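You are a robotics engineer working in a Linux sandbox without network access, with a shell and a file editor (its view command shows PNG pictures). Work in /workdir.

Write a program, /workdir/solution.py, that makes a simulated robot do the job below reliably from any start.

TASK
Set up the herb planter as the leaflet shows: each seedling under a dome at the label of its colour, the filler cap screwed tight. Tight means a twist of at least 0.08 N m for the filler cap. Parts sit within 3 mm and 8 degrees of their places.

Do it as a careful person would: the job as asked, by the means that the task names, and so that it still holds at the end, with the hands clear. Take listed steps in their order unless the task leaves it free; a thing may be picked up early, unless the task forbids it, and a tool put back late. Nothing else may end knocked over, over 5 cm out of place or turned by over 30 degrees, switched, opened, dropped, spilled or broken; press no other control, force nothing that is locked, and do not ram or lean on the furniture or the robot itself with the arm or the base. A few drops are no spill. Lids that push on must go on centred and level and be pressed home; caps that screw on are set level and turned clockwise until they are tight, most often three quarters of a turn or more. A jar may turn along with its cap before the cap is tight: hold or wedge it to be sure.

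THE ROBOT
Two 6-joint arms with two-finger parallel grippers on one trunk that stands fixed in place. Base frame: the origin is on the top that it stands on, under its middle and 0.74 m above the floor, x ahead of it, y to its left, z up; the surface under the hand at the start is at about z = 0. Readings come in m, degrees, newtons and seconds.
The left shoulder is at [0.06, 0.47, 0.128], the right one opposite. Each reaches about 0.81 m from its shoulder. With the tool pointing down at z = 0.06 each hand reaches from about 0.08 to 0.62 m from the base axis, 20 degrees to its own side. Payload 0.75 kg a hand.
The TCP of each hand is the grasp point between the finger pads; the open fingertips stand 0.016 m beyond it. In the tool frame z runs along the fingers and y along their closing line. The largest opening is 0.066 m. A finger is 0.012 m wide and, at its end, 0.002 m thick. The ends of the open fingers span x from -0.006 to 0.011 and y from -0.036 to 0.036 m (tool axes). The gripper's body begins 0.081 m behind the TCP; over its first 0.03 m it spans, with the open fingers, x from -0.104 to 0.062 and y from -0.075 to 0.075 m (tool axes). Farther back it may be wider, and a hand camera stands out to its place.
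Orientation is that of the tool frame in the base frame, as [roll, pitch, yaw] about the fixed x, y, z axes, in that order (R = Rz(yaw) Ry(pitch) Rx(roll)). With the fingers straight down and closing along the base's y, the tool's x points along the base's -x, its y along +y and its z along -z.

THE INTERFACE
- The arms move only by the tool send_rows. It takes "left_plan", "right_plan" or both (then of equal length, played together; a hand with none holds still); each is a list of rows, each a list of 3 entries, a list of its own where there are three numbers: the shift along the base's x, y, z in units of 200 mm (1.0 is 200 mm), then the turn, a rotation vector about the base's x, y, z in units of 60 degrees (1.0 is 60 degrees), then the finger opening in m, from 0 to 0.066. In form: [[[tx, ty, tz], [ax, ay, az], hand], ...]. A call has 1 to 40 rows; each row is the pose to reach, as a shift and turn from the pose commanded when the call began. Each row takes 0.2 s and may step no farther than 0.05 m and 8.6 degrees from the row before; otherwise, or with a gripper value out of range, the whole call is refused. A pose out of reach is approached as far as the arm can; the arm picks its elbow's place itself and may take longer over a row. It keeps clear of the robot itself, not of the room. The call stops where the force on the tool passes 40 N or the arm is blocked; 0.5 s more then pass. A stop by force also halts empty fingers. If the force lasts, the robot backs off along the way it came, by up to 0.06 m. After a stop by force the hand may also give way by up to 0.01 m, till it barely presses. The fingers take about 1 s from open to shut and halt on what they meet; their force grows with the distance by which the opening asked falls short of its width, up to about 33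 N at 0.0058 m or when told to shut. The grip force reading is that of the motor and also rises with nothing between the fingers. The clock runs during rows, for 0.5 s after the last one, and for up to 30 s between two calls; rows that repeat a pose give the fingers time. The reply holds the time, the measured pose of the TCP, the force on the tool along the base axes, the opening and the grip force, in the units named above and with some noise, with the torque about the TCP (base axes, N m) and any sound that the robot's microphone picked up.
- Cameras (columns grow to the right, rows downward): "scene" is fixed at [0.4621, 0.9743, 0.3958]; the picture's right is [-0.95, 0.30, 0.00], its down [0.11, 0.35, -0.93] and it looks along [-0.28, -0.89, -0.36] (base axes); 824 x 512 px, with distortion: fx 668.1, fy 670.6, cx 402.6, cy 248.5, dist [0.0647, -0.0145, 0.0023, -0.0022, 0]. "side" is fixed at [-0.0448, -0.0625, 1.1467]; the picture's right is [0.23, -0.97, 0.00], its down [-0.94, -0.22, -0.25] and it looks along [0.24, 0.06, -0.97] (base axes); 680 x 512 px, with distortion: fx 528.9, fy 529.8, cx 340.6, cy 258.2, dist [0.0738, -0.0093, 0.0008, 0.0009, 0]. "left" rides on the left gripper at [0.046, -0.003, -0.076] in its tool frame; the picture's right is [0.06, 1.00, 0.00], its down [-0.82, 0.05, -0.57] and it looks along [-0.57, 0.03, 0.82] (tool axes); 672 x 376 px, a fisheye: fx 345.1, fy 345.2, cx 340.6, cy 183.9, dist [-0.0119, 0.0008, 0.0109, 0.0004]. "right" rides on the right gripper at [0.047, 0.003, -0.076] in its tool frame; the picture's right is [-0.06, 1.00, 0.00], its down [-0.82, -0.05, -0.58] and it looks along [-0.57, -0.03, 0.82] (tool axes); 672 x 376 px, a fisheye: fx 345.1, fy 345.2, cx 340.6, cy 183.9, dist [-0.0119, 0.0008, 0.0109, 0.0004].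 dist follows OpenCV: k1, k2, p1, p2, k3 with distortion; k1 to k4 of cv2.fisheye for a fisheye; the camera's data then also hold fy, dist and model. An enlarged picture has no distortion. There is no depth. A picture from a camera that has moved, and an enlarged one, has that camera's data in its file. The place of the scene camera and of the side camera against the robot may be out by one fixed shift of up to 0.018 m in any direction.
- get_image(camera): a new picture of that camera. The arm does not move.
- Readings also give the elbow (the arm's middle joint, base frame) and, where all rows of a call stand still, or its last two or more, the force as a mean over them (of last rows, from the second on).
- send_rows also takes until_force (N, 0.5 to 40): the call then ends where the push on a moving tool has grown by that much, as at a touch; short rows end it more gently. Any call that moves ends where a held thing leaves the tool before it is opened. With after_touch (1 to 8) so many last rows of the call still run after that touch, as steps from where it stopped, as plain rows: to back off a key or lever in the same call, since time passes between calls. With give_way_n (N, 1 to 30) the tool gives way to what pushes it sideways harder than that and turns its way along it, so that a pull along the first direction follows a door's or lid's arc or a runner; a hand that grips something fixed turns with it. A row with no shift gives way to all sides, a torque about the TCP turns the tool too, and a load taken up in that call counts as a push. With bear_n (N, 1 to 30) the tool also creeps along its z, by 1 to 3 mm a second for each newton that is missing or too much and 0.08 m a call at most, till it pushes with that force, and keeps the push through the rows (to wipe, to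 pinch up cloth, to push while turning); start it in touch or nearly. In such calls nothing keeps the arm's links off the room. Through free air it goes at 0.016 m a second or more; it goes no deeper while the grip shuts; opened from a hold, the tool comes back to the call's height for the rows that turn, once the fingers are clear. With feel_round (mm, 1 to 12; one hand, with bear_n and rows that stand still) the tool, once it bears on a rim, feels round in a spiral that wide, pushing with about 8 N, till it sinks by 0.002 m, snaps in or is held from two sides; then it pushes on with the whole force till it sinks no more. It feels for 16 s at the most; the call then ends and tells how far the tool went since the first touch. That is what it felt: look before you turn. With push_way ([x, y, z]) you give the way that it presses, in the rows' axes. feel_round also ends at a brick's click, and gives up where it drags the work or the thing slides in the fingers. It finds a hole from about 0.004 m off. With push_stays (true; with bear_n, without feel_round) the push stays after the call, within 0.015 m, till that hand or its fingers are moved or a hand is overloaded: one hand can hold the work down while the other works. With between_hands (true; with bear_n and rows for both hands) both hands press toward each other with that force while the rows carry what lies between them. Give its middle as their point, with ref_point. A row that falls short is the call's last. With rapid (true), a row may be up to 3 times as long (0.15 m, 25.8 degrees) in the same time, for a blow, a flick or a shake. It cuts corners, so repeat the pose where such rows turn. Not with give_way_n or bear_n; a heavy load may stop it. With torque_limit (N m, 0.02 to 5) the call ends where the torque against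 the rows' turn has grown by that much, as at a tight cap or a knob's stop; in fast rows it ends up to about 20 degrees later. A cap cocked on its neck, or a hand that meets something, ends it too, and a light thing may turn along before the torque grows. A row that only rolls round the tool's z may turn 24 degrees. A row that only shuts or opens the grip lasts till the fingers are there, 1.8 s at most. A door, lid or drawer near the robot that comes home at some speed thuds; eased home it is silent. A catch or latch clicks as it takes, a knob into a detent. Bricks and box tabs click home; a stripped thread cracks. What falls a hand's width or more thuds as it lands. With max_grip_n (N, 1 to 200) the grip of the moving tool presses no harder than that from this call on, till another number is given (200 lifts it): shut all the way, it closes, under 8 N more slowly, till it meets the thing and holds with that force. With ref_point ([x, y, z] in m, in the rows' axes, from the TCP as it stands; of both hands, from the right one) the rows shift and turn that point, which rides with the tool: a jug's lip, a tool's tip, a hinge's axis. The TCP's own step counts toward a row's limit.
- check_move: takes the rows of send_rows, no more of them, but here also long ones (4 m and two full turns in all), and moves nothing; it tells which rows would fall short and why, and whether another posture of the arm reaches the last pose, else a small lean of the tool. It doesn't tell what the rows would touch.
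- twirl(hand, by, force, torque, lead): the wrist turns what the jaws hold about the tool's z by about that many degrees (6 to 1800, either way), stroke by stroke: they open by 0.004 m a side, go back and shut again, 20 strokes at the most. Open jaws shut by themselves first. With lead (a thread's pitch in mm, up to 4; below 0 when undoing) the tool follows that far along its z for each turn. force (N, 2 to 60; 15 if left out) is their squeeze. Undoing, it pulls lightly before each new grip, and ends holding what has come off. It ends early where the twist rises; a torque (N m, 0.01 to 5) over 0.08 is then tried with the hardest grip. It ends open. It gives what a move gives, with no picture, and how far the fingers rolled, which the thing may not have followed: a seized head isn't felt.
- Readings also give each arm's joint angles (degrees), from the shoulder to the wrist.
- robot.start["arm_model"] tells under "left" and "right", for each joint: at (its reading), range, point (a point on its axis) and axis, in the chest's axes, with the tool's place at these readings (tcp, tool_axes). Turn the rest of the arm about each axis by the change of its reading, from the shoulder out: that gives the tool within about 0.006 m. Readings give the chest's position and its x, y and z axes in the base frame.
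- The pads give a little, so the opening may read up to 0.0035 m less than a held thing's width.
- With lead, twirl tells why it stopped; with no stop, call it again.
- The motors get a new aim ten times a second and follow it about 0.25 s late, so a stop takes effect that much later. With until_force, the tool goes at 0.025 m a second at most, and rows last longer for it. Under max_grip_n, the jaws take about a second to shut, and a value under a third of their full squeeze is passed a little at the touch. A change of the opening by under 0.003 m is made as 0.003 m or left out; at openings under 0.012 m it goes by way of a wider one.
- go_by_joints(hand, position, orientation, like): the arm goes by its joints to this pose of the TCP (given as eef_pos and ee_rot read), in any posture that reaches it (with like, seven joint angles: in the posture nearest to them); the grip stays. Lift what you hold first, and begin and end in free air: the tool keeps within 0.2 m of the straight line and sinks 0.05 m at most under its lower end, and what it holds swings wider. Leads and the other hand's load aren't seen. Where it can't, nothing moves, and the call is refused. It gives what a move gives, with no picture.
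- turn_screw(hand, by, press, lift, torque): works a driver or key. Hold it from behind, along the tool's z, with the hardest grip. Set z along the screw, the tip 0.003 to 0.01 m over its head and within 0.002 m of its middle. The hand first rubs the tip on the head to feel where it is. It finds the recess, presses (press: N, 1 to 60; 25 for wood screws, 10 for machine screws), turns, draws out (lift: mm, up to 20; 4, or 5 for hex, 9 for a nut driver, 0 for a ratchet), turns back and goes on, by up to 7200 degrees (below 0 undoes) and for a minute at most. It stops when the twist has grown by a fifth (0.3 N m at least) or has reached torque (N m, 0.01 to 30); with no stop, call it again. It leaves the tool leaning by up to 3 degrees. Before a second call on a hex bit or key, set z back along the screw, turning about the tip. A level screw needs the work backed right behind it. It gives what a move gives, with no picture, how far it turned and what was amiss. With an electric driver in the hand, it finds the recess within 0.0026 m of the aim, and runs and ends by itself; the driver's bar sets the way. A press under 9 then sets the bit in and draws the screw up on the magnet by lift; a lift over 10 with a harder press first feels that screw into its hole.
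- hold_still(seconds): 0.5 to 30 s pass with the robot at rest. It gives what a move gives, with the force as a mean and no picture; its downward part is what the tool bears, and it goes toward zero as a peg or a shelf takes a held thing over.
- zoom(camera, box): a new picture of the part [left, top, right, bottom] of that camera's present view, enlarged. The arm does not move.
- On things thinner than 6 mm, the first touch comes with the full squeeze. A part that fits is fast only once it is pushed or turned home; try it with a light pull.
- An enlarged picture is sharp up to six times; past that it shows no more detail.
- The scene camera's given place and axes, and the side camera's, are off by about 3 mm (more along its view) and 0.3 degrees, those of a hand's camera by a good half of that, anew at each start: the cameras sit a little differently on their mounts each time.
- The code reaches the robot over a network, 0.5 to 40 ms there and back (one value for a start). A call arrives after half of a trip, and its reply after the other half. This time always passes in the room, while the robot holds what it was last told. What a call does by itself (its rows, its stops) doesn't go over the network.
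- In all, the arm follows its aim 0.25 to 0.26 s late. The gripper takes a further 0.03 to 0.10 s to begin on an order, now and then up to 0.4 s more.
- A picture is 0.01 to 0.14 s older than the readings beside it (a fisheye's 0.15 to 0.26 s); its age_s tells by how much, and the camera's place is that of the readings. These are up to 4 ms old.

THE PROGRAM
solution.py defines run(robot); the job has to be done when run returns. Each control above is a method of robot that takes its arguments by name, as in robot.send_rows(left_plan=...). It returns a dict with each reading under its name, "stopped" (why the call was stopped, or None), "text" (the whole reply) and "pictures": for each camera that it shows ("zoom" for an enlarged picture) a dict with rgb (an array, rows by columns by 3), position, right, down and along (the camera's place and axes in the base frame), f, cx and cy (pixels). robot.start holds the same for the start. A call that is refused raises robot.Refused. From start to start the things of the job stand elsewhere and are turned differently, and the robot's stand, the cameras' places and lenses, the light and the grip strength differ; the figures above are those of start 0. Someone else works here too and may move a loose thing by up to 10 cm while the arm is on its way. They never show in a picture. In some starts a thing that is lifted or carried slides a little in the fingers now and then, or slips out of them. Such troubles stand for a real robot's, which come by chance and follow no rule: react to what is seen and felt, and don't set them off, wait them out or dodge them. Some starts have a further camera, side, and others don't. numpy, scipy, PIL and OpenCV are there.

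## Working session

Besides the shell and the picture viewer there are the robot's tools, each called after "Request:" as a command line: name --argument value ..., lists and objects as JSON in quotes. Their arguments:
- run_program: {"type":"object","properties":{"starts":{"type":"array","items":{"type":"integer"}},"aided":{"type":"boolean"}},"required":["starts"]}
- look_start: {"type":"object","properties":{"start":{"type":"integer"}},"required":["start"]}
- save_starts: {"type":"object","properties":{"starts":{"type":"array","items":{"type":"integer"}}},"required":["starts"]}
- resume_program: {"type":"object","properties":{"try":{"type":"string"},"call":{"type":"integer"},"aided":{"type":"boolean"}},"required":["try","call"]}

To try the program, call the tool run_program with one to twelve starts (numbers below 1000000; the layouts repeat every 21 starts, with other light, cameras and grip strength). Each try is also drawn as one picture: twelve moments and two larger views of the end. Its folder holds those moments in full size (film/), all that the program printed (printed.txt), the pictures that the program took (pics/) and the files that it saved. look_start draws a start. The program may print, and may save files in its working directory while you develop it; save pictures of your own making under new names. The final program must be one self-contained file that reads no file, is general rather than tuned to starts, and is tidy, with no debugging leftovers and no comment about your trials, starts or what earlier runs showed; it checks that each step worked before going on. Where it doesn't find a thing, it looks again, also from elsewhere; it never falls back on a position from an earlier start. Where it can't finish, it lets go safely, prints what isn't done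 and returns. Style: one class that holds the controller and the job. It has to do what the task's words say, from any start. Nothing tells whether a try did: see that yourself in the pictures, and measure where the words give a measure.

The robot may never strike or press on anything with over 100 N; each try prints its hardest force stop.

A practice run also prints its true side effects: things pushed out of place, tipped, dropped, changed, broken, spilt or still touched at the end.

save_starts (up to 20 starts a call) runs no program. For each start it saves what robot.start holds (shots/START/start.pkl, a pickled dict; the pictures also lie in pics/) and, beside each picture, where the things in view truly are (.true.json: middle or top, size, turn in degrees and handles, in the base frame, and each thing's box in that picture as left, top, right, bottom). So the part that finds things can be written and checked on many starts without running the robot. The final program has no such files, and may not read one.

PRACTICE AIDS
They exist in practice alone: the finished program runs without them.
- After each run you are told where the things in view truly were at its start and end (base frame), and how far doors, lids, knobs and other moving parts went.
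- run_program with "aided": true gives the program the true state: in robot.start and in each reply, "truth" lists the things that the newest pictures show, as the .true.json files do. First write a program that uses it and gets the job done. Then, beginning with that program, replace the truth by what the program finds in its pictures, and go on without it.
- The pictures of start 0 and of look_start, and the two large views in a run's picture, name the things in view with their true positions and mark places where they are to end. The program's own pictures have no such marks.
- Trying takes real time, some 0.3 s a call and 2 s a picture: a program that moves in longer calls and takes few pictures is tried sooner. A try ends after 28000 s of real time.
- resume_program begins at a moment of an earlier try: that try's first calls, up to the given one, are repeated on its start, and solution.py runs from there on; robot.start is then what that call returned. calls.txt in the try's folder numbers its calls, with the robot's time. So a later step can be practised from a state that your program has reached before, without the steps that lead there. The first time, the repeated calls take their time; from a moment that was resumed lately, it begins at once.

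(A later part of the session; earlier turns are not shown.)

```bash
cd /workdir; head -c 29000 src/f_planter.py
```

```text
class Planter:
    """The controller and the job.

    All that is known is kept as a tree of frames (arm bases, hands, cameras, things) with one covariance, so
    that each picture corrects both the things' places and the arms' own errors. A step that goes wrong raises
    RuntimeError; the job then looks again and tries anew.
    """

    def __init__(self, robot):
        self.robot, self.nodes, self.cov, self.arms = robot, {}, np.zeros((0, 0)), {}
        self.floor, self.labels, self.shapes = SAFE_HEIGHT, None, dict(SHAPES)
        self.gone, self.searches, self.refuted, self.done, self.trouble = set(), {}, [], [], None
        self.fixtures = [(MAST, np.eye(4))]
        for hand in HANDS:
            shoulder = frame(robot.start["chest position"] + np.array([0.06, 0.47 * SIDE[hand], 0]))
            mount = inv(read_frame(robot.start, hand)) @ camera_frame(robot.start["pictures"][hand])
            self.arms[hand] = dict(shoulder=shoulder, mount=mount, q=np.zeros(6), error=np.zeros(18), lead=np.zeros(12),
                                   lead_cov=np.zeros((18, 18)), opening=WIDE_OPEN, gain=np.ones(3), holds=None,
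                                   mishaps=[])
            self.fixtures.append((ARM_BASE, frame(shoulder[:3, 3] * [1, 1, 0])))
            self.add(hand + " base", "table", shoulder, spread((8, 2.5, 2), (0.15, 0.3, 0.01)))
            self.add(hand, hand + " base", np.eye(4), np.diag(JOINT_ERROR ** 2))
            self.add(hand + " camera", hand, mount, spread(1.9, 0.2))
        self.read(robot.start)
        for hand in HANDS:
            self.guess_command(hand)

    # -------------------------------------------------------------- what is known

    def add(self, name, parent, pose, cov, kind=None):
        """Enters a frame that rides on its parent and is known within cov."""
        if name not in self.nodes:
            size = len(self.cov)
            self.cov = np.pad(self.cov, (0, len(cov)))
            self.nodes[name] = dict(at=slice(size, size + len(cov)), J=np.eye(6))
        node = self.nodes[name]
        node.update(parent=parent, pose=pose, kind=kind, shape=self.shapes.get(kind), how=HANDLING.get(kind))
        self.cov[node["at"]] = self.cov[:, node["at"]] = 0
        self.cov[node["at"], node["at"]] = cov

    def place(self, name):
        return np.eye(4) if name == "table" else self.place(self.nodes[name]["parent"]) @ self.nodes[name]["pose"]

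    def things(self):
        """The things whose place is known."""
        return [name for name, node in self.nodes.items() if node["kind"] and self.nodes[self.root(name)]["kind"]]

    def root(self, name):
        """The thing on the table, or in a hand, that a thing rides on."""
        parent = self.nodes[name]["parent"]
        return name if parent in ("table", *HANDS) else self.root(parent)

    def loose(self, name):
        """Whether a thing stands on the table, or has been set in its place and bears nothing."""
        bears = any(node["parent"] == name for node in self.nodes.values())
        return self.nodes[name]["parent"] == "table" or name in self.done and not bears

    def relation(self, a, b):
        """The pose of b in a's axes, and how it changes with the errors of all frames."""
        T, H = self.place(b), np.zeros((6, len(self.cov)))
        for name, sign in ((a, -1), (b, 1)):
            while name != "table":
                node = self.nodes[name]
                H[:, node["at"]] += sign * adjoint(inv(T) @ self.place(name)) @ node["J"]
                name = node["parent"]
        return inv(self.place(a)) @ T, H

    def attach(self, name, parent):
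        """Lets a thing ride on another from now on."""
        node = self.nodes[name]
        node["pose"], H = self.relation(parent, name)
        node["parent"] = parent
        self.cov[node["at"]] = H @ self.cov
        self.cov[:, node["at"]] = self.cov @ H.T

    def turn_frame(self, name, angle):
        """Turns the frame of a thing that looks the same either way."""
        node, A = self.nodes[name], adjoint(frame(yaw=-angle))
        node["pose"] = node["pose"] @ frame(yaw=angle)
        self.cov[node["at"]] = A @ self.cov[node["at"]]
        self.cov[:, node["at"]] = self.cov[:, node["at"]] @ A.T

    def loosen(self, name, cov):
        at = self.nodes[name]["at"]
        self.cov[at, at] += cov

    def correct(self, change):
        for name, node in self.nodes.items():
            if name in self.arms:
                self.arms[name]["error"] += change[node["at"]]
                self.pose_hand(name)
            else:
                node["pose"] = node["pose"] @ step(change[node["at"]])

    def observe(self, a, b, info, vector):
        """Takes in a measurement of b's motion against a, given as information matrix and vector."""
        before, total = self.relation(a, b)[0], np.zeros(len(self.cov))
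        for _ in range(3):
            T, H = self.relation(a, b)
            gain = self.cov @ H.T @ np.linalg.inv(np.eye(6) + info @ H @ self.cov @ H.T)
            change = gain @ (vector - info @ (motion(before, T) - H @ total)) - total
            self.correct(change)
            total += change
            if np.abs(change).max() < 2e-3:
                break
        self.cov -= gain @ info @ H @ self.cov
        self.cov = (self.cov + self.cov.T) / 2

    def constrain(self, a, b, rows, offsets, deviations):
        """Takes in that b's motion against a, along each of rows, is about that offset."""
        weighted = np.array(rows, float).T / np.square(deviations)
        self.observe(a, b, weighted @ rows, weighted @ offsets)

    def doubt(self, a, b):
        """The greatest standard deviation of b's origin against a across b's z, and its bearing."""
        H = self.relation(a, b)[1][:2]
        values, axes = np.linalg.eigh(H @ self.cov @ H.T)
        x, y = self.place(b)[:2, :2] @ axes[:, 1]
        return np.sqrt(values[1]), np.arctan2(y, x)

    def slip(self, name):
        """How far a held part may slide between the fingertips and swing about them, in its own axes."""
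        tool = inv(self.nodes[name]["pose"])
        return centred(SLIP, apply(tool, FINGERTIP), tool[:3, :3])

    def nudge(self, name):
        """How far a standing or lying thing may have gone unnoticed, in its own axes."""
        return centred(NUDGE, (0, 0, 0), self.place(name)[:3, :3].T)

    def pose_hand(self, hand):
        arm, node = self.arms[hand], self.nodes[hand]
        offset, sag, play = arm["error"].reshape(3, 6)
        arm["bias"] = offset + sag * arm["lever"] + play
        node["pose"], J = forward(arm["q"] + arm["bias"])
        node["J"] = np.hstack([J, J * arm["lever"], J])

    def read(self, reply):
        """Takes in the readings; what was known of a joint's play fades as the joint turns."""
        for hand, arm in self.arms.items():
            arm["tool"] = read_frame(reply, hand)
            q = inverse(inv(arm["shoulder"]) @ arm["tool"])
            kept = np.exp(-np.maximum(np.abs(q - arm["q"]) - 0.1 * DEG, 0) / (4 * DEG))
            at = np.arange(12, 18) + self.nodes[hand]["at"].start
            self.cov[at] *= kept[:, None]
            self.cov[:, at] *= kept
            self.cov[at, at] += (1 - kept ** 2) * JOINT_ERROR[12:] ** 2
            arm["error"][12:] *= kept
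            arm.update(q=q, lever=leverage(q), width=reply[hand + "_grip_width"])
            self.pose_hand(hand)

    # -------------------------------------------------------------- room to move

    def posture(self, hand, tools):
        """The joint readings at which the tool truly is at these frames."""
        return inverse(inv(self.place(hand + " base")) @ tools) - self.arms[hand]["bias"]

    def body(self, hand, q):
        """The frames of upper arm, forearm and tool at these joint readings."""
        frames = links(q + self.arms[hand]["bias"])
        return [self.place(hand + " base") @ frames[k] for k in (1, 2, -1)]

    def arm_shapes(self, hand):
        upper, fore, tool = self.body(hand, self.arms[hand]["q"])
        fingers = [(finger, tool @ T) for finger, T in finger_frames(self.arms[hand]["width"])]
        return [(LINK, upper), (LINK, fore), (PALM, tool)] + fingers

    def standing(self, without=()):
        return [(self.nodes[name]["shape"], self.place(name)) for name in self.things() if name not in without]

    def bulk(self, without):
        """All that is in the way but one thing; a lost thing counts as being where it was last."""
        return [(node["shape"], self.place(name)) for name, node in self.nodes.items()
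                if node["shape"] and name != without] + self.fixtures

    def room(self, hand, q):
        """At each of these postures, how near the arm and its load come to each obstacle, and last to the floor."""
        arm = self.arms[hand]
        points = hand_points(arm["width"])
        if arm["holds"]:
            node = self.nodes[arm["holds"]]
            points = np.vstack([points, apply(node["pose"], node["shape"]["points"])])
        _, fore, tool = self.body(hand, q)
        points = np.concatenate([carried(tool, points), carried(fore, LINK["points"])], -2)
        return np.concatenate([gaps(points, self.bulk(arm["holds"]) + self.arm_shapes(OTHER[hand])),
                               points[..., 2:].min(-2) - self.floor], -1)

    def route(self, hand, goal, effort=0):
        """The postures to pass on the way to goal, and what share of the wanted room that way lacks. If no plain
        way is free, that many bends of the best one are tried."""
        start, rng = self.arms[hand]["q"], np.random.default_rng(0)
        first, last = self.room(hand, np.array([start, goal]))
        widening = np.r_[np.full(len(first) - 1, 0.15), 0.3]

        def lack(via):
            path = np.vstack([np.linspace(a, b, 2 + int(np.abs(b - a) @ SWING / 0.02))
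                              for a, b in zip([start, *via], [*via, goal])])
            gone = np.r_[0, np.cumsum(np.abs(np.diff(path, axis=0)) @ SWING)][:, None]
            wanted = np.minimum(np.minimum(first + widening * gone, last + widening * (gone[-1] - gone)) - 0.003, 0.025)
            return ((wanted - self.room(hand, path)) / np.maximum(wanted, 0.006)).max()

        ways = [[raised(start, height, radius), raised(goal, height, radius)]
                for height, radius in ((0.25, 1), (0.32, 1), (0.39, 1), (0.32, 0.36), (0.45, 0.33), (0.45, 0.22))]
        best, least = [], lack([])
        for k in range(len(ways) + effort):
            if least <= 0:
                break
            if k < len(ways):
                via = ways[k]
            else:
                bend = rng.standard_normal((2, 6)) * rng.choice([0, 0.03, 0.08], (2, 1)) / SWING
                via = np.clip((best if len(best) else ways[0]) + bend, JOINT_LOW + 3 * DEG, JOINT_HIGH - 3 * DEG)
            lacking = lack(via)
            if lacking < least:
                best, least = via, lacking
        return [*best, goal], least

    # -------------------------------------------------------------- moving

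    def call(self, control, **arguments):
        try:
            reply = getattr(self.robot, control)(**arguments)
        except self.robot.Refused as refusal:
            raise RuntimeError(f"{control} was refused: {refusal}") from None
        if "left_eef_pos" in reply:
            self.read(reply)
        return reply

    def leads(self, hand, q):
        """How far each joint's command must lead it to bear its load, and how much further to turn it."""
        arm = self.arms[hand]
        load = leverage(q) * (1 + (WEIGHT.get(arm["holds"], 0.02) if arm["holds"] else 0))
        return SAG[0] + SAG[1] * load + arm["lead"][:6], FRICTION[0] + FRICTION[1] * np.abs(load) + arm["lead"][6:]

    def guess_command(self, hand):
        """Rows count from the commanded pose, which is not told: at the start and after a stop it is guessed."""
        arm = self.arms[hand]
        arm["command"], J = forward(arm["q"] + 0.7 * self.leads(hand, arm["q"])[0])
        J[:3] = arm["command"][:3, :3] @ J[:3]
        arm["lead_cov"] = np.diag(np.r_[np.zeros(6), LEAD_ERROR] ** 2)
        arm["lead_cov"][:6, :6] = (J * (np.array([0.2, 0.5, 0.3, 0.2, 0.25, 0.3]) * DEG) ** 2) @ J.T

    def learn_leads(self, hand, turned, missed, way):
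        """Corrects the commanded pose and the leads by what the joints that were led fell short in free air."""
        arm, led = self.arms[hand], way != 0
        kept = np.r_[np.ones(6), np.full(12, np.exp(-np.abs(turned) @ SWING / 0.4))]
        arm["lead"] *= kept[6:]
        cov = arm["lead_cov"] * np.outer(kept, kept) + np.diag((1 - kept ** 2) * np.r_[np.zeros(6), LEAD_ERROR] ** 2)
        T, J = forward(arm["q"])
        to_joints = np.linalg.inv(np.vstack([T[:3, :3] @ J[:3], J[3:]]))[led]
        H = np.hstack([-to_joints, np.eye(6)[led], np.diag(way)[led]])
        expected = H @ cov @ H.T + to_joints @ spread(0.55, 0.15) @ to_joints.T + np.eye(led.sum()) * (0.04 * DEG) ** 2
        expected *= max(1, missed[led] @ np.linalg.solve(expected, missed[led]) / 20)
        gain = cov @ H.T @ np.linalg.inv(expected)
        change = gain @ missed[led]
        arm["command"] = moved(arm["command"], change[:3]) @ frame(R=rot(change[3:6]))
        arm["lead"] += change[6:]
        arm["lead_cov"] = cov - gain @ H @ cov

    def send(self, hand, aims, **options):
        """Commands joint angles one after the other, as rows of the tool's poses; returns the last reply."""
        arm, tools = self.arms[hand], []
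        for before, aim in zip([inverse(arm["command"]), *aims], aims):
            d = motion(*links(np.array([before, aim]))[-1])
            count = int(max(np.linalg.norm(d[:3]) / 0.042, np.linalg.norm(d[3:]) / (7.8 * DEG))) + 1
            tools += list(links(np.linspace(before, aim, count + 1)[1:])[-1])
        while tools:
            origin, rows = arm["command"], []
            while tools and len(rows) < 40:
                turn = rotvec(tools[0][:3, :3] @ origin[:3, :3].T)
                if np.linalg.norm(turn) > 160 * DEG:
                    break
                arm["command"] = tools.pop(0)
                shift = (arm["command"] - origin)[:3, 3]
                rows.append([(shift / 0.2).tolist(), (turn / (60 * DEG)).tolist(), arm["opening"]])
            reply = self.call("send_rows", **{hand + "_plan": rows}, **options)
            if reply["stopped"] or "out of reach" in reply["text"]:
                self.guess_command(hand)
                if "torque_limit" in options and "torque" in str(reply["stopped"]):
                    return reply
                raise RuntimeError(f"the {hand} arm was stopped: {reply['stopped'] or 'out of reach'}")
        return reply

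    def follow(self, hand, path, free=True, **options):
        """Moves through postures, leading each joint; in free air it learns from where the arm comes to rest."""
        start = reached = self.arms[hand]["q"]
        way, aims = np.zeros(6), []
        for q in path:
            turning = np.abs(q - reached) > 0.025 * DEG
            way, reached = np.where(turning, np.sign(q - reached), way), np.where(turning, q, reached)
            sag, friction = self.leads(hand, reached)
            aims.append(reached + sag + way * friction)
        reply = self.send(hand, aims + [aims[-1], aims[-1], aims[-1] - way * friction * EASE_OFF], **options)
        if free and way.any():
            self.learn_leads(hand, reached - start, reached - self.arms[hand]["q"], way)
        return reply

    def travel(self, hand, goal):
        """Goes to a posture, over and round what is in the way."""
        corners, lacking = self.route(hand, goal, effort=120)
        if lacking > 0.5:
            raise RuntimeError(f"no free way for the {hand} arm")
        path, last = [], self.arms[hand]["q"]
        for corner in corners:
            turn = np.abs(corner - last)
            if turn.max() > 0.02 * DEG or corner is corners[-1]:
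                steps = max(turn @ SWING / 0.05, np.sqrt(turn @ SWING / 0.005), turn.max() / (7 * DEG))
                path += [last + (corner - last) * share for share in eased(steps)]
                last = corner
        self.follow(hand, path)

    def steer(self, hand, goal, free=True):
        """Takes the tool straight to a frame nearby."""
        start = self.place(hand)
        d = motion(start, goal)
        shares = eased(max(np.linalg.norm(d[:3]) / 0.012, np.linalg.norm(d[3:]) / (5 * DEG)))
        self.follow(hand, self.posture(hand, np.array([start @ step(d * share) for share in shares])), free)

    def settle(self, hand, goal, sideways, upward, tip=(0, 0, 0), free=True):
        """Steers to a frame till a point that rides on the tool is that near its place; returns what is missing."""
        before = 0
        for lenience in 1 + np.arange(6) / 4:
            self.steer(hand, goal, free)
            missing = apply(goal, tip) - apply(self.place(hand), tip)
            there = np.linalg.norm(missing[:2]) < sideways * lenience and abs(missing[2]) < upward * lenience
            blocked = not free and (missing[2] < -0.007 or max(missing[2], before) < -0.003)
            if there or blocked:
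                break
            before = missing[2]
        return missing

    def grip(self, hand, opening, **options):
        """Opens or shuts the fingers, with the push taken off the joints."""
        arm = self.arms[hand]
        arm["opening"] = float(opening)
        self.send(hand, [arm["q"] + self.leads(hand, arm["q"])[0]] * (4 if opening else 9), **options)

    def park(self, hand):
        home = self.posture(hand, frame([0.28, 0.44 * SIDE[hand], 0.3], tool_axes(0)))
        if np.abs(home - self.arms[hand]["q"]).max() > 8 * DEG:
            self.travel(hand, home)

    def make_way(self, hand):
        """Parks the other arm, and this one first if it bars that."""
        try:
            self.park(OTHER[hand])
        except RuntimeError:
            self.park(hand)
            self.park(OTHER[hand])

    # -------------------------------------------------------------- looking

    def look(self, hand, point=None, span=0.1):
        """A picture of the hand's camera; with a point, an enlarged one of that much around it."""
        arm = self.arms[hand]
        if point is None:
            picture = self.call("get_image", camera=hand)["pictures"][hand]
            gain = table_gain(picture["rgb"])
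            arm["gain"] = arm["gain"] if gain is None else gain
        else:
            lens = self.robot.start["pictures"][hand]
            point, size = apply(inv(self.place(hand + " camera")), point), np.array(lens["rgb"].shape[1::-1])
            half = np.clip(span / 2 * lens["f"] / np.linalg.norm(point), 45, 180)
            middle = np.clip(project(lens, point), half, size - half)
            box = [int(value) for value in (*(middle - half), *(middle + half))]
            picture = self.call("zoom", camera=hand, box=box)["pictures"]["zoom"]
        return dict(rgb=(picture["rgb"] * arm["gain"]).astype(np.float32), glare=250 * arm["gain"], maps={},
                    lens=picture, hand=hand, blur=1.0 if point is None else 1.5,
                    turn=inv(camera_frame(picture)) @ arm["tool"] @ arm["mount"])

    def eye(self, view):
        return self.place(view["hand"] + " camera") @ inv(view["turn"])

    def in_sight(self, view, things):
        """Of things (shape, place), those that a view may show, with their poses in its axes."""
        into, lens, near = inv(self.eye(view)), view["lens"], []
        field = np.hypot(lens["cx"], lens["cy"]) / lens["f"]
        for model, T in things:
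            middle = apply(into @ T, model["middle"])
            distance, radius = np.linalg.norm(middle), model["radius"]
            if distance < radius or np.arccos(middle[2] / distance) < field + np.arcsin(radius / distance):
                near.append((model, into @ T))
        return near

    def robot_shapes(self, view):
        return self.fixtures + self.arm_shapes(OTHER[view["hand"]]) + self.arm_shapes(view["hand"])[-2:]

    def measure(self, view, name, leeway):
        """Fits a thing in a view, allowing for that much more than is known of its place."""
        T, H = self.relation(view["hand"] + " camera", name)
        others = self.in_sight(view, self.standing([name]) + self.robot_shapes(view) + [(WALLS, np.eye(4))])
        known = H @ self.cov @ H.T
        found = fit(view, self.nodes[name]["shape"], view["turn"] @ T, known + leeway, others)
        if found is None or found["due"] < 14:
            return None
        soften = np.linalg.inv(np.eye(6) + 0.12 * found["info"] @ spread(0.15, 0.08)) * 0.12
        info, vector = soften @ found["info"], soften @ found["vector"]
        surprise = vector @ (np.linalg.solve(info + np.linalg.inv(spread(40, 30)), vector)
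                             - np.linalg.solve(np.eye(6) + known @ info, known @ vector))
        return dict(found, info=info, vector=vector, surprise=surprise,
                    good=found["share"] > CUES[self.nodes[name]["kind"]][3])

    def track(self, view, name, leeway=None):
        """Corrects a thing's place from a view: True if it is seen, False if it is not where it should show, and
        None if the view does not show that place. With leeway it may have moved by that much."""
        found = self.measure(view, name, spread(0.4, 0.3))
        if found and leeway is not None:
            farther = self.measure(view, name, leeway)
            if farther and farther["share"] > found["share"] + 0.08:
                found = farther
        if not found or not found["good"]:
            if found and found["share"] < 0.2 and found["shown"] > 0.7 and self.loose(name):
                self.gone.add(name)
            return found and False
        self.gone.discard(name)
        if found["surprise"] > 22:
            if leeway is None:
                return False
            self.loosen(name, leeway)
        self.observe(view["hand"] + " camera", name, found["info"], found["vector"])
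        return True

    def find_tips(self, view):
        """Corrects the camera's place on the hand from the open fingertips."""
        T, H = self.relation(view["hand"] + " camera", view["hand"])
        found = fit(view, TIPS, view["turn"] @ T, H @ self.cov @ H.T + spread(0.3, 0.05))
        if found and found["share"] > 0.75:
            soften = np.linalg.inv(np.eye(6) + 0.3 * found["info"] @ spread((0.3, 0.2, 0.5), 0.2)) * 0.3
            self.observe(view["hand"] + " camera", view["hand"], soften @ found["info"], soften @ found["vector"])

    def viewpoint(self, hand, point, distance, slant, bearing, about):
        """A posture from which the camera sees a point past all things but those that the look is about, as near
        to that distance, that slant from upright and that bearing as it can."""
        yaws, slants, distances = [a.ravel() for a in np.meshgrid(
            np.arange(24) * 15 * DEG, np.arange(-35, 76, 10) * DEG, distance * np.array([0.8, 1, 1.25, 1.6, 2.1]))]
        sights = np.stack([np.sin(slants) * np.cos(yaws), np.sin(slants) * np.sin(yaws), -np.cos(slants)], 1)
        eyes = point - sights * distances[:, None]
        tools = joint(2, yaws) @ joint(1, SIGHT - slants) @ frame(R=tool_axes(0))
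        tools[:, :3, 3] = eyes - tools[:, :3, :3] @ self.nodes[hand + " camera"]["pose"][:3, 3]
        q = self.posture(hand, tools)
        cost = (strain(q) + 4 * np.log(distances / distance) ** 2 + ((np.abs(slants) - slant) / (25 * DEG)) ** 2
                + 0.6 * np.abs(q - self.arms[hand]["q"]) @ SWING)
        if bearing is not None:
            cost += 2 * np.sin(yaws - bearing) ** 2
        order = np.argsort(cost)[:np.isfinite(cost).sum()]
        screens = self.standing(about) + self.fixtures + self.arm_shapes(OTHER[hand])
        for some in np.array_split(order, len(order) // 25 + 1) if len(order) else ():
            lines = eyes[some, None] + (point - eyes[some, None]) * np.linspace(0, 0.9, 30)[:, None]
            for k in some[(self.room(hand, q[some]).min(-1) > 0.03) & (clearance(lines, screens) > 0.008)][:4]:
                if self.route(hand, q[k])[1] < 0.2:
                    return q[k]
        raise RuntimeError("no place to look from")

    def inspect(self, hand, point, distance, slant=25 * DEG, bearing=None, about=()):
        """Goes to where the hand's camera sees a point, and takes a picture."""
        posture = self.viewpoint(hand, np.array(point, float), distance, slant, bearing, about)
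        self.arms[hand]["opening"] = WIDE_OPEN
        self.travel(hand, posture)
        return self.look(hand)

    def nearer_hand(self, point):
        """The empty hand on a point's side, with the other arm out of its way."""
        hand = min(HANDS, key=lambda hand: (bool(self.arms[hand]["holds"]), -SIDE[hand] * point[1]))
        self.make_way(hand)
        return hand

    # -------------------------------------------------------------- planning

    def shyness(self, hand, q):
        """A cost for postures that the robot, going by its readings, would find too near its body, and for those
        like one in which the present step has gone wrong."""
        tools = self.arms[hand]["shoulder"] @ links(q)[-1]
        cost = crowding(clearance(carried(tools, hand_points(WIDE_OPEN)), self.fixtures), 13 * MM, 25 * MM)
        for T in self.arms[hand]["mishaps"]:
            alike = np.exp(2 * (tools[:, :3, :3] * T[:3, :3]).sum((1, 2)) - 6)
            cost += 0.6 * alike * (np.linalg.norm(tools[:, :3, 3] - T[:3, 3], axis=1) < 0.12)
        return cost

    def grip_costs(self, hand, name, poses, careful, grips=None):
        """The cost of each grip (or of the one it has), and the best turn for it, on a part at each of these poses."""
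        node, how = self.nodes[name], self.nodes[name]["how"]
        grips = grips or [dict(node["grip"], hold=inv(node["pose"]))]
        opening = max(grip["opening"] for grip in grips)
        tools = poses[:, None, None] @ how["turns"] @ np.array([grip["hold"] for grip in grips])[:, None]
        costs, palm = np.full(tools.shape[:3], np.inf), tools[..., 2, :3] @ PALM["corners"].T + tools[..., 2, 3:]
        able = np.nonzero((palm.min(-1) > 5 * MM) & (np.abs(tools[..., 2, 1]) < 0.45))
        tools = tools[able]
        q, slant = self.posture(hand, tools), np.arccos(np.clip(-tools[:, 2, 2], -1, 1))
        cost = (strain(q) + 0.5 * strain(self.posture(hand, frame(UP * how["rise"]) @ tools)) + 0.1 * np.abs(q[:, 5])
                + (slant / (40 * DEG)) ** 2 + (slant / (60 * DEG)) ** 6
                + 0.3 * (tools[:, 2, 0] < -0.1) + (tools[:, 2, 1] / 0.25) ** 2)
        for k, pose in enumerate(poses) if careful else ():
            some, others = (able[0] == k) & np.isfinite(cost), self.bulk(name)
            if some.any():
                fingers = carried(tools[some], hand_points(opening)[len(PALM["points"]):])
                forearms = self.body(hand, q[some])[1]
                rest = np.hstack([carried(tools[some], PALM["points"]), carried(forearms, LINK["points"])])
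                cost[some] += (crowding(headroom(fingers, others), 0.3 * MM, 6 * MM) + self.shyness(hand, q[some])
                               + crowding(headroom(rest, others + [(node["shape"], pose)]), 5 * MM, 25 * MM))
        costs[able] = cost
        return costs.min(-1), costs.argmin(-1)

    def free_spots(self, name):
        """Poses on the table where a part could be put down; one that is tipped may also be laid down."""
        node = self.nodes[name]
        shifts = np.array([frame([x, y, 0]) for x in np.arange(0.08, 0.58, 0.03) for y in np.arange(-0.45, 0.46, 0.03)])
        spots = (shifts[:, None] @ resting(node["kind"], 0, 15)).reshape(-1, 4, 4)
        if node["kind"] in FALLS and tilt(self.place(name)) > 20 * DEG:
            lying = (shifts[:, None] @ resting(node["kind"], FALLS[node["kind"]][1], 30)).reshape(-1, 4, 4)
            spots = np.vstack([spots, lying[::7]])
        points = node["shape"]["points"]
        points = points[np.unique((points / 0.025).round(), axis=0, return_index=True)[1]]
        return spots[clearance(carried(spots, points), self.bulk(name)) > 0.02]

    def plan(self, name, goal):
        """How to take a part to its goal, or else to a spot on the table that brings it nearer to that: cost, hand,
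        grip and that spot. A part that has fallen over may need two such stops."""
        node, tipped = self.nodes[name], tilt(self.place(name)) > 20 * DEG
        grips = node["how"]["grips"] + SPARE_GRIPS.get(node["kind"], []) * int(tipped)

        def costs(poses, careful):
            return np.stack([self.grip_costs(hand, name, poses, careful, grips) for hand in HANDS], 2)

        (here, onward), (turns, _) = costs(np.array([self.place(name), goal]), True)

        def way(cost, spot=None):
            side, k = np.unravel_index(cost.argmin(), cost.shape)
            hold = node["how"]["t
```

```bash
cd /workdir; tail -c +29001 src/f_planter.py; head -c 20000 src/g_job.py
```

```text
urns"][int(turns[side, k])] @ grips[k]["hold"]
            return dict(cost=cost.min(), hand=HANDS[side], grip=dict(grips[k], hold=hold), spot=spot)

        def by_way_of(spot_costs):
            return here + spot_costs + RELAY_COST + (spot_costs + onward).min((-2, -1), keepdims=True)

        best = way(here + onward)
        spots = self.free_spots(name) if best["cost"] > RELAY_COST + 1 else ()
        if len(spots):
            rough = np.concatenate([costs(some, False)[0] for some in np.array_split(spots, len(spots) // 200 + 1)])
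            if tipped:
                onward = np.minimum(onward, rough[spots[:, 2, 2] > 0.99].min(0, initial=np.inf) + RELAY_COST + 1)
            hopes = by_way_of(rough).min((1, 2))
            order = np.argsort(hopes)
            for k in (*order[:45], *order[spots[order, 2, 2] < 0.99][:25]):
                if hopes[k] < best["cost"] - 0.3:
                    option = way(by_way_of(costs(spots[k:k + 1], True)[0, 0]), spots[k])
                    best = option if option["cost"] < best["cost"] else best
        return best

    # -------------------------------------------------------------- finding things

    def review(self, view, apart=()):
        """Corrects the places of the standing things in a view; tells for each whether it is seen."""
        eye, seen = self.eye(view)[:3, 3], {}
        for name in self.things():
            node, T = self.nodes[name], self.place(name)
            if name in ("leaflet", *apart) or node["parent"] in HANDS or np.linalg.norm(T[:3, 3] - eye) > 0.5:
                continue
            if self.in_sight(view, [(node["shape"], T)]):
                seen[name] = self.track(view, name)
        return seen

    def best_fit(self, view, kind, poses, leeway):
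        """Of the fits of a thing near each of these poses, the best that is good enough, in a list."""
        others = self.in_sight(view, self.standing() + self.robot_shapes(view))
        fits = [fit(view, self.shapes[kind], inv(self.eye(view)) @ T, leeway, others) for T in poses]
        fits = [found for found in fits if found and found["share"] > CUES[kind][3] + 0.05 and found["shown"] > 0.55
                and found["pinned"] > 0.06 * found["length"]]
        return sorted(fits, key=lambda found: found["share"] * found["length"])[-1:]

    def candidates(self, view, kind, level, fall=None):
        """Fits of a thing that stands at this level, or that has fallen there and is tipped by about fall degrees;
        the best one for each patch of its colour in a view."""
        model, eye = self.shapes[kind], self.eye(view)
        colour, height, width = GLASS_CUE if kind == "dome" and fall and fall > 90 else CUES[kind][:3]
        alike = [(other, T) for other, T in self.standing(["tank", "deck"] if level else [])
                 if other is SHAPES["leaflet"] or colour in other["colours"] or colour == "glass"]
        H = self.relation("table", view["hand"] + " camera")[1][3:]
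        skew_view = np.sqrt(np.trace(H @ self.cov @ H.T) / 3) / DEG + 0.3
        leeway = spread((6, 6, 2 + 4 * skew_view), (skew_view, skew_view, 4 if kind in SYMMETRY else 0.01))
        if fall is not None:
            leeway = centred(spread(8, 10), model["middle"], np.eye(3))
        rests = frame(UP * level) @ resting(kind, fall, 15 if fall else 10)
        patches = carried(rests, np.array([[*model["middle"][:2], height * MM]]))[:, 0]
        known = self.in_sight(view, alike + self.robot_shapes(view))
        for spot in cue_spots(view, eye, colour, width, patches[0, 2], known):
            poses = [moved(T, spot - patch) for T, patch in zip(rests, patches)]
            ranked = sweep(view, eye, model, poses, model["radius"] * 0.9 if width >= 20 else 0.03)
            likely = [T for score, T in ranked[:4 if len(poses) > 20 else 2] if score > 0.25]
            yield from self.best_fit(view, kind, likely, leeway)

    def search(self, view, name):
        """Looks in a view for a thing on the table, or for the planter by its deck."""
        kind = name.split()[0]
        by_deck = name == "tank" and "deck" in self.done
        sign, offset = ("deck", self.nodes["deck"]["pose"]) if by_deck else (kind, np.eye(4))
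        for found in self.candidates(view, sign, offset[2, 3]):
            T = self.eye(view) @ found["pose"] @ inv(offset)
            level = frame([*T[:2, 3], 0.002 if kind in HERBS else 0], yaw=heading(T))
            inner = apply(level, SHAPES[kind]["middle"] + (SHAPES[kind]["corners"] - SHAPES[kind]["middle"]) * 0.6)
            taken = self.standing(["leaflet", *(["tray"] if kind in HERBS else HERBS if kind == "tray" else [])])
            if clearance(inner, taken + self.fixtures) < 0 or other_herb(view, found["pose"], kind):
                continue
            turn = heading(self.place(name)) - heading(T) if name in self.nodes else 0
            alike = frame(yaw=turn - wrap(turn, 2 * np.pi / SYMMETRY.get(kind, 24)))
            level, T = level @ alike, T @ alike
            self.add(name, "table", level, spread((80, 80, 2.5 if kind in HERBS else 0.2),
                                                  (0.15, 0.15, 20 if kind in SYMMETRY else 0.01)), kind)
            self.constrain(view["hand"] + " camera", name, np.eye(6), motion(level, T), [4 * MM] * 3 + [2 * DEG] * 3)
            self.track(view, sign if by_deck else name)
            return

    def search_fallen(self, view, name):
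        """Looks in a view for a part that may lie anyhow, and makes sure of it from more sides."""
        node, kind, eye = self.nodes[name], name.split()[0], self.eye(view)
        middle, last, ends = SHAPES[kind]["middle"], (node["parent"], node["pose"]), node.get("ends", [])
        leeway, former = centred(spread(8, 10), middle, np.eye(3)), apply(self.place(name), middle)
        barred = [thing for thing in self.standing() if thing[0] is SHAPES[kind] or thing[0] is SHAPES["leaflet"]]
        usual = [self.place(parent) @ pose for parent, pose in [last, *ends]]
        fits = self.best_fit(view, kind, usual, self.nudge(name))
        fits += [found for level in (0, DECK_TOP) for fall in (0, *FALLS.get(kind, ()))
                 for found in self.candidates(view, kind, level, fall)]

        def promise(found):
            point, skin = apply(eye @ found["pose"], middle), apply(eye @ found["pose"], SHAPES[kind]["points"])
            afloat = headroom(skin, self.standing(["leaflet"])) > 0.015
            if afloat or clearance(point[None], barred) < 0.01 or other_herb(view, found["pose"], kind):
                return 0
            refuted = sum(np.linalg.norm(point - other) < 0.025 for other in self.refuted)
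            return found["share"] ** 3 * found["length"] * np.exp(-np.linalg.norm(point - former) / 0.3 - refuted / 2)

        if not any(map(promise, fits)):
            return
        self.add(name, "table", eye @ max(fits, key=promise)["pose"], 2 * leeway, kind)
        self.track(view, name)
        if not self.attempt(self.verify, view["hand"], name):
            self.refuted.append(apply(self.place(name), middle))
            self.add(name, *last, leeway, kind)
            raise self.lose(name)
        for parent, pose in ends:
            if np.linalg.norm(motion(self.place(parent) @ pose, self.place(name))[:3]) < 6 * MM:
                self.attach(name, parent)

    def verify(self, hand, name):
        """Whether a part shows where it is thought to be, from two sides out of three."""
        model, T, seen = self.nodes[name]["shape"], self.place(name), []
        for bearing in np.arctan2(T[1, 2], T[0, 2]) + np.array([45, 135, 90, 0]) * DEG:
            point = apply(self.place(name), model["middle"])
            self.review(self.inspect(hand, self.in_the_open(point, name), 0.26, 35 * DEG, bearing, [name]), [name])
            seen.append(self.track(self.look(hand, point, 3 * model["radius"]), name, self.nudge(name)))
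            if 2 in (seen.count(True), seen.count(False)):
                break
        return seen.count(True) == 2

    def in_the_open(self, point, name):
        """A point of a thing, raised till no other thing is round or over it."""
        column = point + np.outer(np.arange(15), UP * 0.01)
        covered = np.flatnonzero(clearance(column[:-1, None], self.standing([name])) < 0.01)
        return column[covered.max(initial=-1) + 1]

    def find_leaflet(self, view):
        """The leaflet stands behind the deck; its place matters only for keeping clear of it."""
        eye, model = self.eye(view), SHAPES["leaflet"]
        poses = [frame([0.55, 0, 0], yaw=yaw * DEG) for yaw in range(-102, -77, 3)]
        others = self.in_sight(view, self.standing(["leaflet"]) + self.robot_shapes(view))
        found = fit(view, model, inv(eye) @ sweep(view, eye, model, poses, 0.18)[0][1],
                    spread((10, 8, 1), (0.5, 0.5, 2)), others)
        if found and found["length"] > max(self.nodes["leaflet"]["length"], 60) and found["share"] > CUES["leaflet"][3]:
            T = eye @ found["pose"]
            self.nodes["leaflet"].update(pose=frame([*T[:2, 3], 0], yaw=heading(T)), length=found["length"])

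    def find_sleeve(self, bearing):
        """Turns the tank's frame so that its sleeve, a bright rim round a dark hole, is under the deck's small hole."""
        contrasts = []
        for side in (1, -1):
            home = seat(np.multiply(STEM_HOLE, side), 0)
            top = apply(self.place("tank") @ home, UP * 0.034)
            view = self.inspect(self.nearer_hand(top), top, 0.24, slant=15 * DEG, bearing=bearing)
            self.review(view)
            pose, ring = inv(self.eye(view)) @ self.place("tank") @ home, SHAPES["sleeve"]["edges"]["P"]
            rim, hole = [sample(view["rgb"], project(view["lens"], apply(pose, ring * [k, k, 1]))[None]).sum(-1)
                         for k in (1.12, 0.8)]
            contrasts.append(np.percentile(np.log((rim + 9) / (hole + 9)), 35))
        if max(contrasts) > max(min(contrasts), 0) + 0.1:
            self.turn_frame("tank", np.pi * np.argmax(contrasts))
            self.add("sleeve", "tank", seat(STEM_HOLE, 0), spread((0.2, 0.2, 0.05), 0.01), "sleeve")

    def find_post(self, bearing):
        """The post stands in the middle of its stand, one way or the other."""
        top, shares = apply(self.place("stand"), UP * 0.15), []
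        view = self.inspect(self.nearer_hand(top), top, 0.2, slant=30 * DEG, bearing=bearing)
        self.review(view)
        view = self.look(view["hand"], top, 0.09)
        for yaw in (0, np.pi / 2):
            self.add("post", "stand", frame([0, 0, 4 * MM], yaw=yaw), spread((0.5, 0.5, 0.3), (0.5, 0.5, 2)), "post")
            found = self.measure(view, "post", spread(0.3, 0.1))
            shares.append(found["share"] if found else np.nan)
        self.nodes["post"].update(pose=frame([0, 0, 4 * MM], yaw=np.argmax(shares) * np.pi / 2), kind=None)
        if np.max(shares) > max(np.min(shares) + 0.15, 0.6):
            self.nodes["post"]["kind"] = "post"
            self.track(view, "post")

    def read_labels(self, view):
        """The labels' colours along the deck; their lettering pales them, so they are told apart by rank."""
        pose = inv(self.eye(view)) @ self.place("deck")
        across = np.stack(np.meshgrid(np.arange(-24, 25, 2), np.arange(-59, -47, 2), 14), -1).reshape(-1, 3)
        pixels = project(view["lens"], apply(pose, (across + np.array([[[x, 0, 0]] for x, _ in HOLES])) * MM))
        colours = np.log(sample(view["rgb"], pixels).mean(1) + 4)
        red, blue = (colours[:, [0, 2]] - colours[:, [1]]).T
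        places = [red.argmin(), blue.argmax(), blue.argmin()]
        if sorted(places) == [0, 1, 2] and red.min() < -0.08 and blue.max() > 0.04 and blue.min() < -0.8:
            self.labels = [HERBS[places.index(k)] for k in range(3)]
            self.nodes["deck"]["shape"] = self.shapes["deck"] = deck_shape(self.labels)

    def missing(self):
        found = [name for name, node in self.nodes.items() if node["kind"] and node.get("length", 1)]
        found += ["labels"] * bool(self.labels)
        return [name for name in ("deck", "labels", "tank", "leaflet", *LOOSE, "sleeve", "post") if name not in found]

    def take_in(self, view, wanted=("deck", "tank", *LOOSE)):
        """Learns all that a view tells about the things that are known and those that are missing."""
        self.review(view)
        for name in wanted:
            if name in self.missing() and (name == "deck" or "deck" in self.nodes):
                self.search(view, name)
        if "deck" in self.things() and not self.labels:
            self.read_labels(view)

    def survey(self):
        """Finds every part; the views of the planter, from several sides, also show the arms' errors."""
        self.add("leaflet", "table", frame([0.5, 0, 0], yaw=-np.pi / 2), spread(0.01, 0.01), "leaflet")
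        self.nodes["leaflet"]["length"] = 0
        for hand in HANDS:
            self.attempt(self.park, hand)
        for hand in HANDS:
            for x, y, distance, slant, bearing in SURVEY:
                point = (x, y * SIDE[hand], 0.03 if y else 0.01)
                view = self.attempt(self.inspect, hand, point, distance, slant * DEG, bearing * SIDE[hand] * DEG)
                if view and y:
                    self.take_in(view)
                elif view:
                    self.find_tips(view)
                    self.take_in(view, ["deck", "tank"])
                    if x > 0.4 and "deck" in self.things():
                        self.find_leaflet(view)
            self.attempt(self.park, hand)

    def lose(self, name):
        """Notes that a thing, with what rides on it, is not where it was thought to be."""
        if name in self.done and self.loose(name):
            self.done.remove(name)
        self.nodes[name]["kind"] = None
        self.gone.discard(name)
        return RuntimeError(f"the {name} is not where it was")

    def look_again(self, view, name):
        """Tries whether a lost thing shows at its old place after all, by itself or by what rides on it."""
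        self.nodes[name]["kind"] = name.split()[0]
        if not self.track(view, "deck" if name == "tank" and "deck" in self.done else name, self.nudge(name)):
            self.lose(name)

    def look_for(self, name, tries):
        """One look for a missing thing: from some side where it was last, or at some part of the table."""
        bearing, known = tries * 50 * DEG, "deck" if name == "labels" else name
        handled = "ends" in self.nodes.get(name, {})
        if dict(labels="deck", sleeve="tank", post="stand").get(name) in self.missing():
            return
        if name == "leaflet":
            point = (0.43, 0.06 * np.sin(2 * tries + 1), 0.01)
            return self.find_leaflet(self.inspect(self.nearer_hand(point), point, 0.4, 25 * DEG, np.sin(bearing) / 2))
        if name == "sleeve" and name not in self.nodes:
            return self.find_sleeve(bearing)
        if name == "post" and not handled:
            return self.find_post(bearing)
        near = known in self.nodes and tries < 6
        point = apply(self.place(known), SHAPES[known.split()[0]]["middle"]) if near else GRID[tries % len(GRID)]
        point = self.in_the_open(point, known)
        view = self.inspect(self.nearer_hand(point), point, 0.28 + 0.08 * (tries % 2), bearing=bearing, about=[known])
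        if near and name in self.nodes and not handled:
            self.look_again(view, name)
        if name in self.missing() and name in self.nodes and name.split()[0] in HANDLING and (handled or tries > 2):
            self.search_fallen(view, name)
        if name in self.missing():
            self.take_in(view)

    def find_missing(self, needed):
        """Looks for all that is missing, each thing for a while; it cannot go on without those that are needed."""
        for name in list(self.gone):
            self.lose(name)
        self.searches = {name: count for name, count in self.searches.items() if name in self.missing()}
        while wanted := [name for name in self.missing() if self.searches.get(name, 0) < len(GRID) + 6]:
            self.floor, tries = SAFE_HEIGHT, self.searches.get(wanted[0], 0)
            self.searches[wanted[0]] = tries + 1
            self.attempt(self.look_for, wanted[0], tries)
        self.floor = 0.0
        for name in {"deck", "labels", "tank", *needed} & set(self.missing()):
            raise RuntimeError(f"the {name} cannot be found")

    def confirm_site(self, view, seat_name, apart=()):
        """Whether the planter, with this seat on it, still stands where it did; None if the view does not tell."""
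        for leeway, play in ((SHOVE / 400, 0), (SHOVE / 10, 3), (SHOVE, 6)):
            self.loosen("tank", leeway)
            self.loosen(view["hand"], np.diag(np.r_[np.zeros(12), play * JOINT_ERROR[12:]] ** 2))
            seen = [result for name, result in self.review(view, apart).items() if name in ("tank", "deck", seat_name)]
            if True in seen or False not in seen:
                return True in seen or None
        return False

    def confirm(self, view, name):
        """Makes sure of a part's place in a close view, and first of the planter's if it is on that."""
        on_planter = self.root(name) == "tank"
        if on_planter and self.confirm_site(view, self.nodes[name]["parent"], [name]) is False:
            raise self.lose("tank")
        if not self.track(view, name, self.nudge(name)):
            if self.root(name) == "stand":
                self.lose("stand")
            raise self.lose(name)
        if not on_planter:
            self.review(view, [name])

    # -------------------------------------------------------------- handling

    def above(self, name, tool, height):
        """The tool's frame, lifted till the fingertips are that far over a part's top."""
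        top = apply(self.place(name), self.nodes[name]["shape"]["corners"])[:, 2].max()
        return moved(tool, UP * (top + height - apply(tool, FINGERTIP)[2]))

    def close_on(self, hand, name, grip):
        """Comes down on a part and takes this grip on it."""
        arm, hold, planned = self.arms[hand], grip["hold"], self.place(name)
        self.make_way(hand)
        arm["opening"] = WIDE_OPEN
        self.travel(hand, self.posture(hand, self.above(name, planned @ hold, 0.022)))
        self.confirm(self.look(hand), name)
        if np.linalg.norm(motion(planned, self.place(name))[:3]) > 0.012:
            raise RuntimeError(f"the {name} was moved")
        arm["opening"] = grip["opening"]
        self.settle(hand, self.above(name, self.place(name) @ hold, 0.005), 3 * MM, 3 * MM, FINGERTIP)
        self.confirm(self.look(hand), name)
        missing = self.settle(hand, self.place(name) @ hold, 1.2 * MM, 0.9 * MM, FINGERTIP, free=False)
        if np.linalg.norm(missing) > 3 * MM:
            raise RuntimeError(f"the fingers met something at the {name}")
        self.grip(hand, 0, max_grip_n=self.nodes[name]["how"]["force"])
        if not -0.005 < arm["width"] - grip["width"] < 0.002:
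            raise RuntimeError(f"the {name} is not in the grip")

    def pick(self, hand, name, grip):
        """Grips a part and lifts it free."""
        node = self.nodes[name]
        self.close_on(hand, name, grip)
        node.update(grip=grip, ends=[(node["parent"], node["pose"])])
        self.attach(name, hand)
        self.arms[hand]["holds"] = name
        self.loosen(name, spread((0.6, 2, 0.4), (1.5, 1.5, 2 if node["kind"] in SYMMETRY else 0.01)))
        closing = node["pose"][1, :3]
        rows = [np.r_[closing, np.cross(grip["point"], closing)], np.r_[0, 0, 0, np.cross(UP, closing)]]
        offsets = [-apply(node["pose"], grip["point"])[1], -closing[2]]
        if node["kind"] in SYMMETRY:
            across = np.eye(3)[np.abs(closing[:2]).argmin()]
            rows, offsets = rows + [np.r_[0, 0, 0, np.cross(across, closing)]], offsets + [-closing @ across]
        self.constrain(hand, name, rows, offsets, [0.4 * MM, 1 * DEG, 0.7 * DEG][:len(rows)])
        self.steer(hand, moved(self.place(hand), UP * node["how"]["rise"]))

    def line_up(self, view, name, parent):
        """Corrects a held part's place in the fingers and that of its seat: True if both are seen, False if the
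        seat is not where it should show, and else None."""
        if parent == "table":
            self.review(view)
        site = parent == "table" or self.confirm_site(view, parent)
        held = self.track(view, name, self.slip(name))
        return site and (held or None)

    def watch(self, hand, name, parent, bearing=None):
        """Lets the other hand look at a held part and its seat from the side; tells whether both are seen."""
        foot = self.place(name)[:3, 3]
        seen = self.line_up(self.inspect(OTHER[hand], foot, 0.2, 55 * DEG, bearing, [name, parent]), name, parent)
        if seen is False:
            raise self.lose("tank")
        return self.line_up(self.look(OTHER[hand], foot, 0.11), name, parent) or seen

    def too
```

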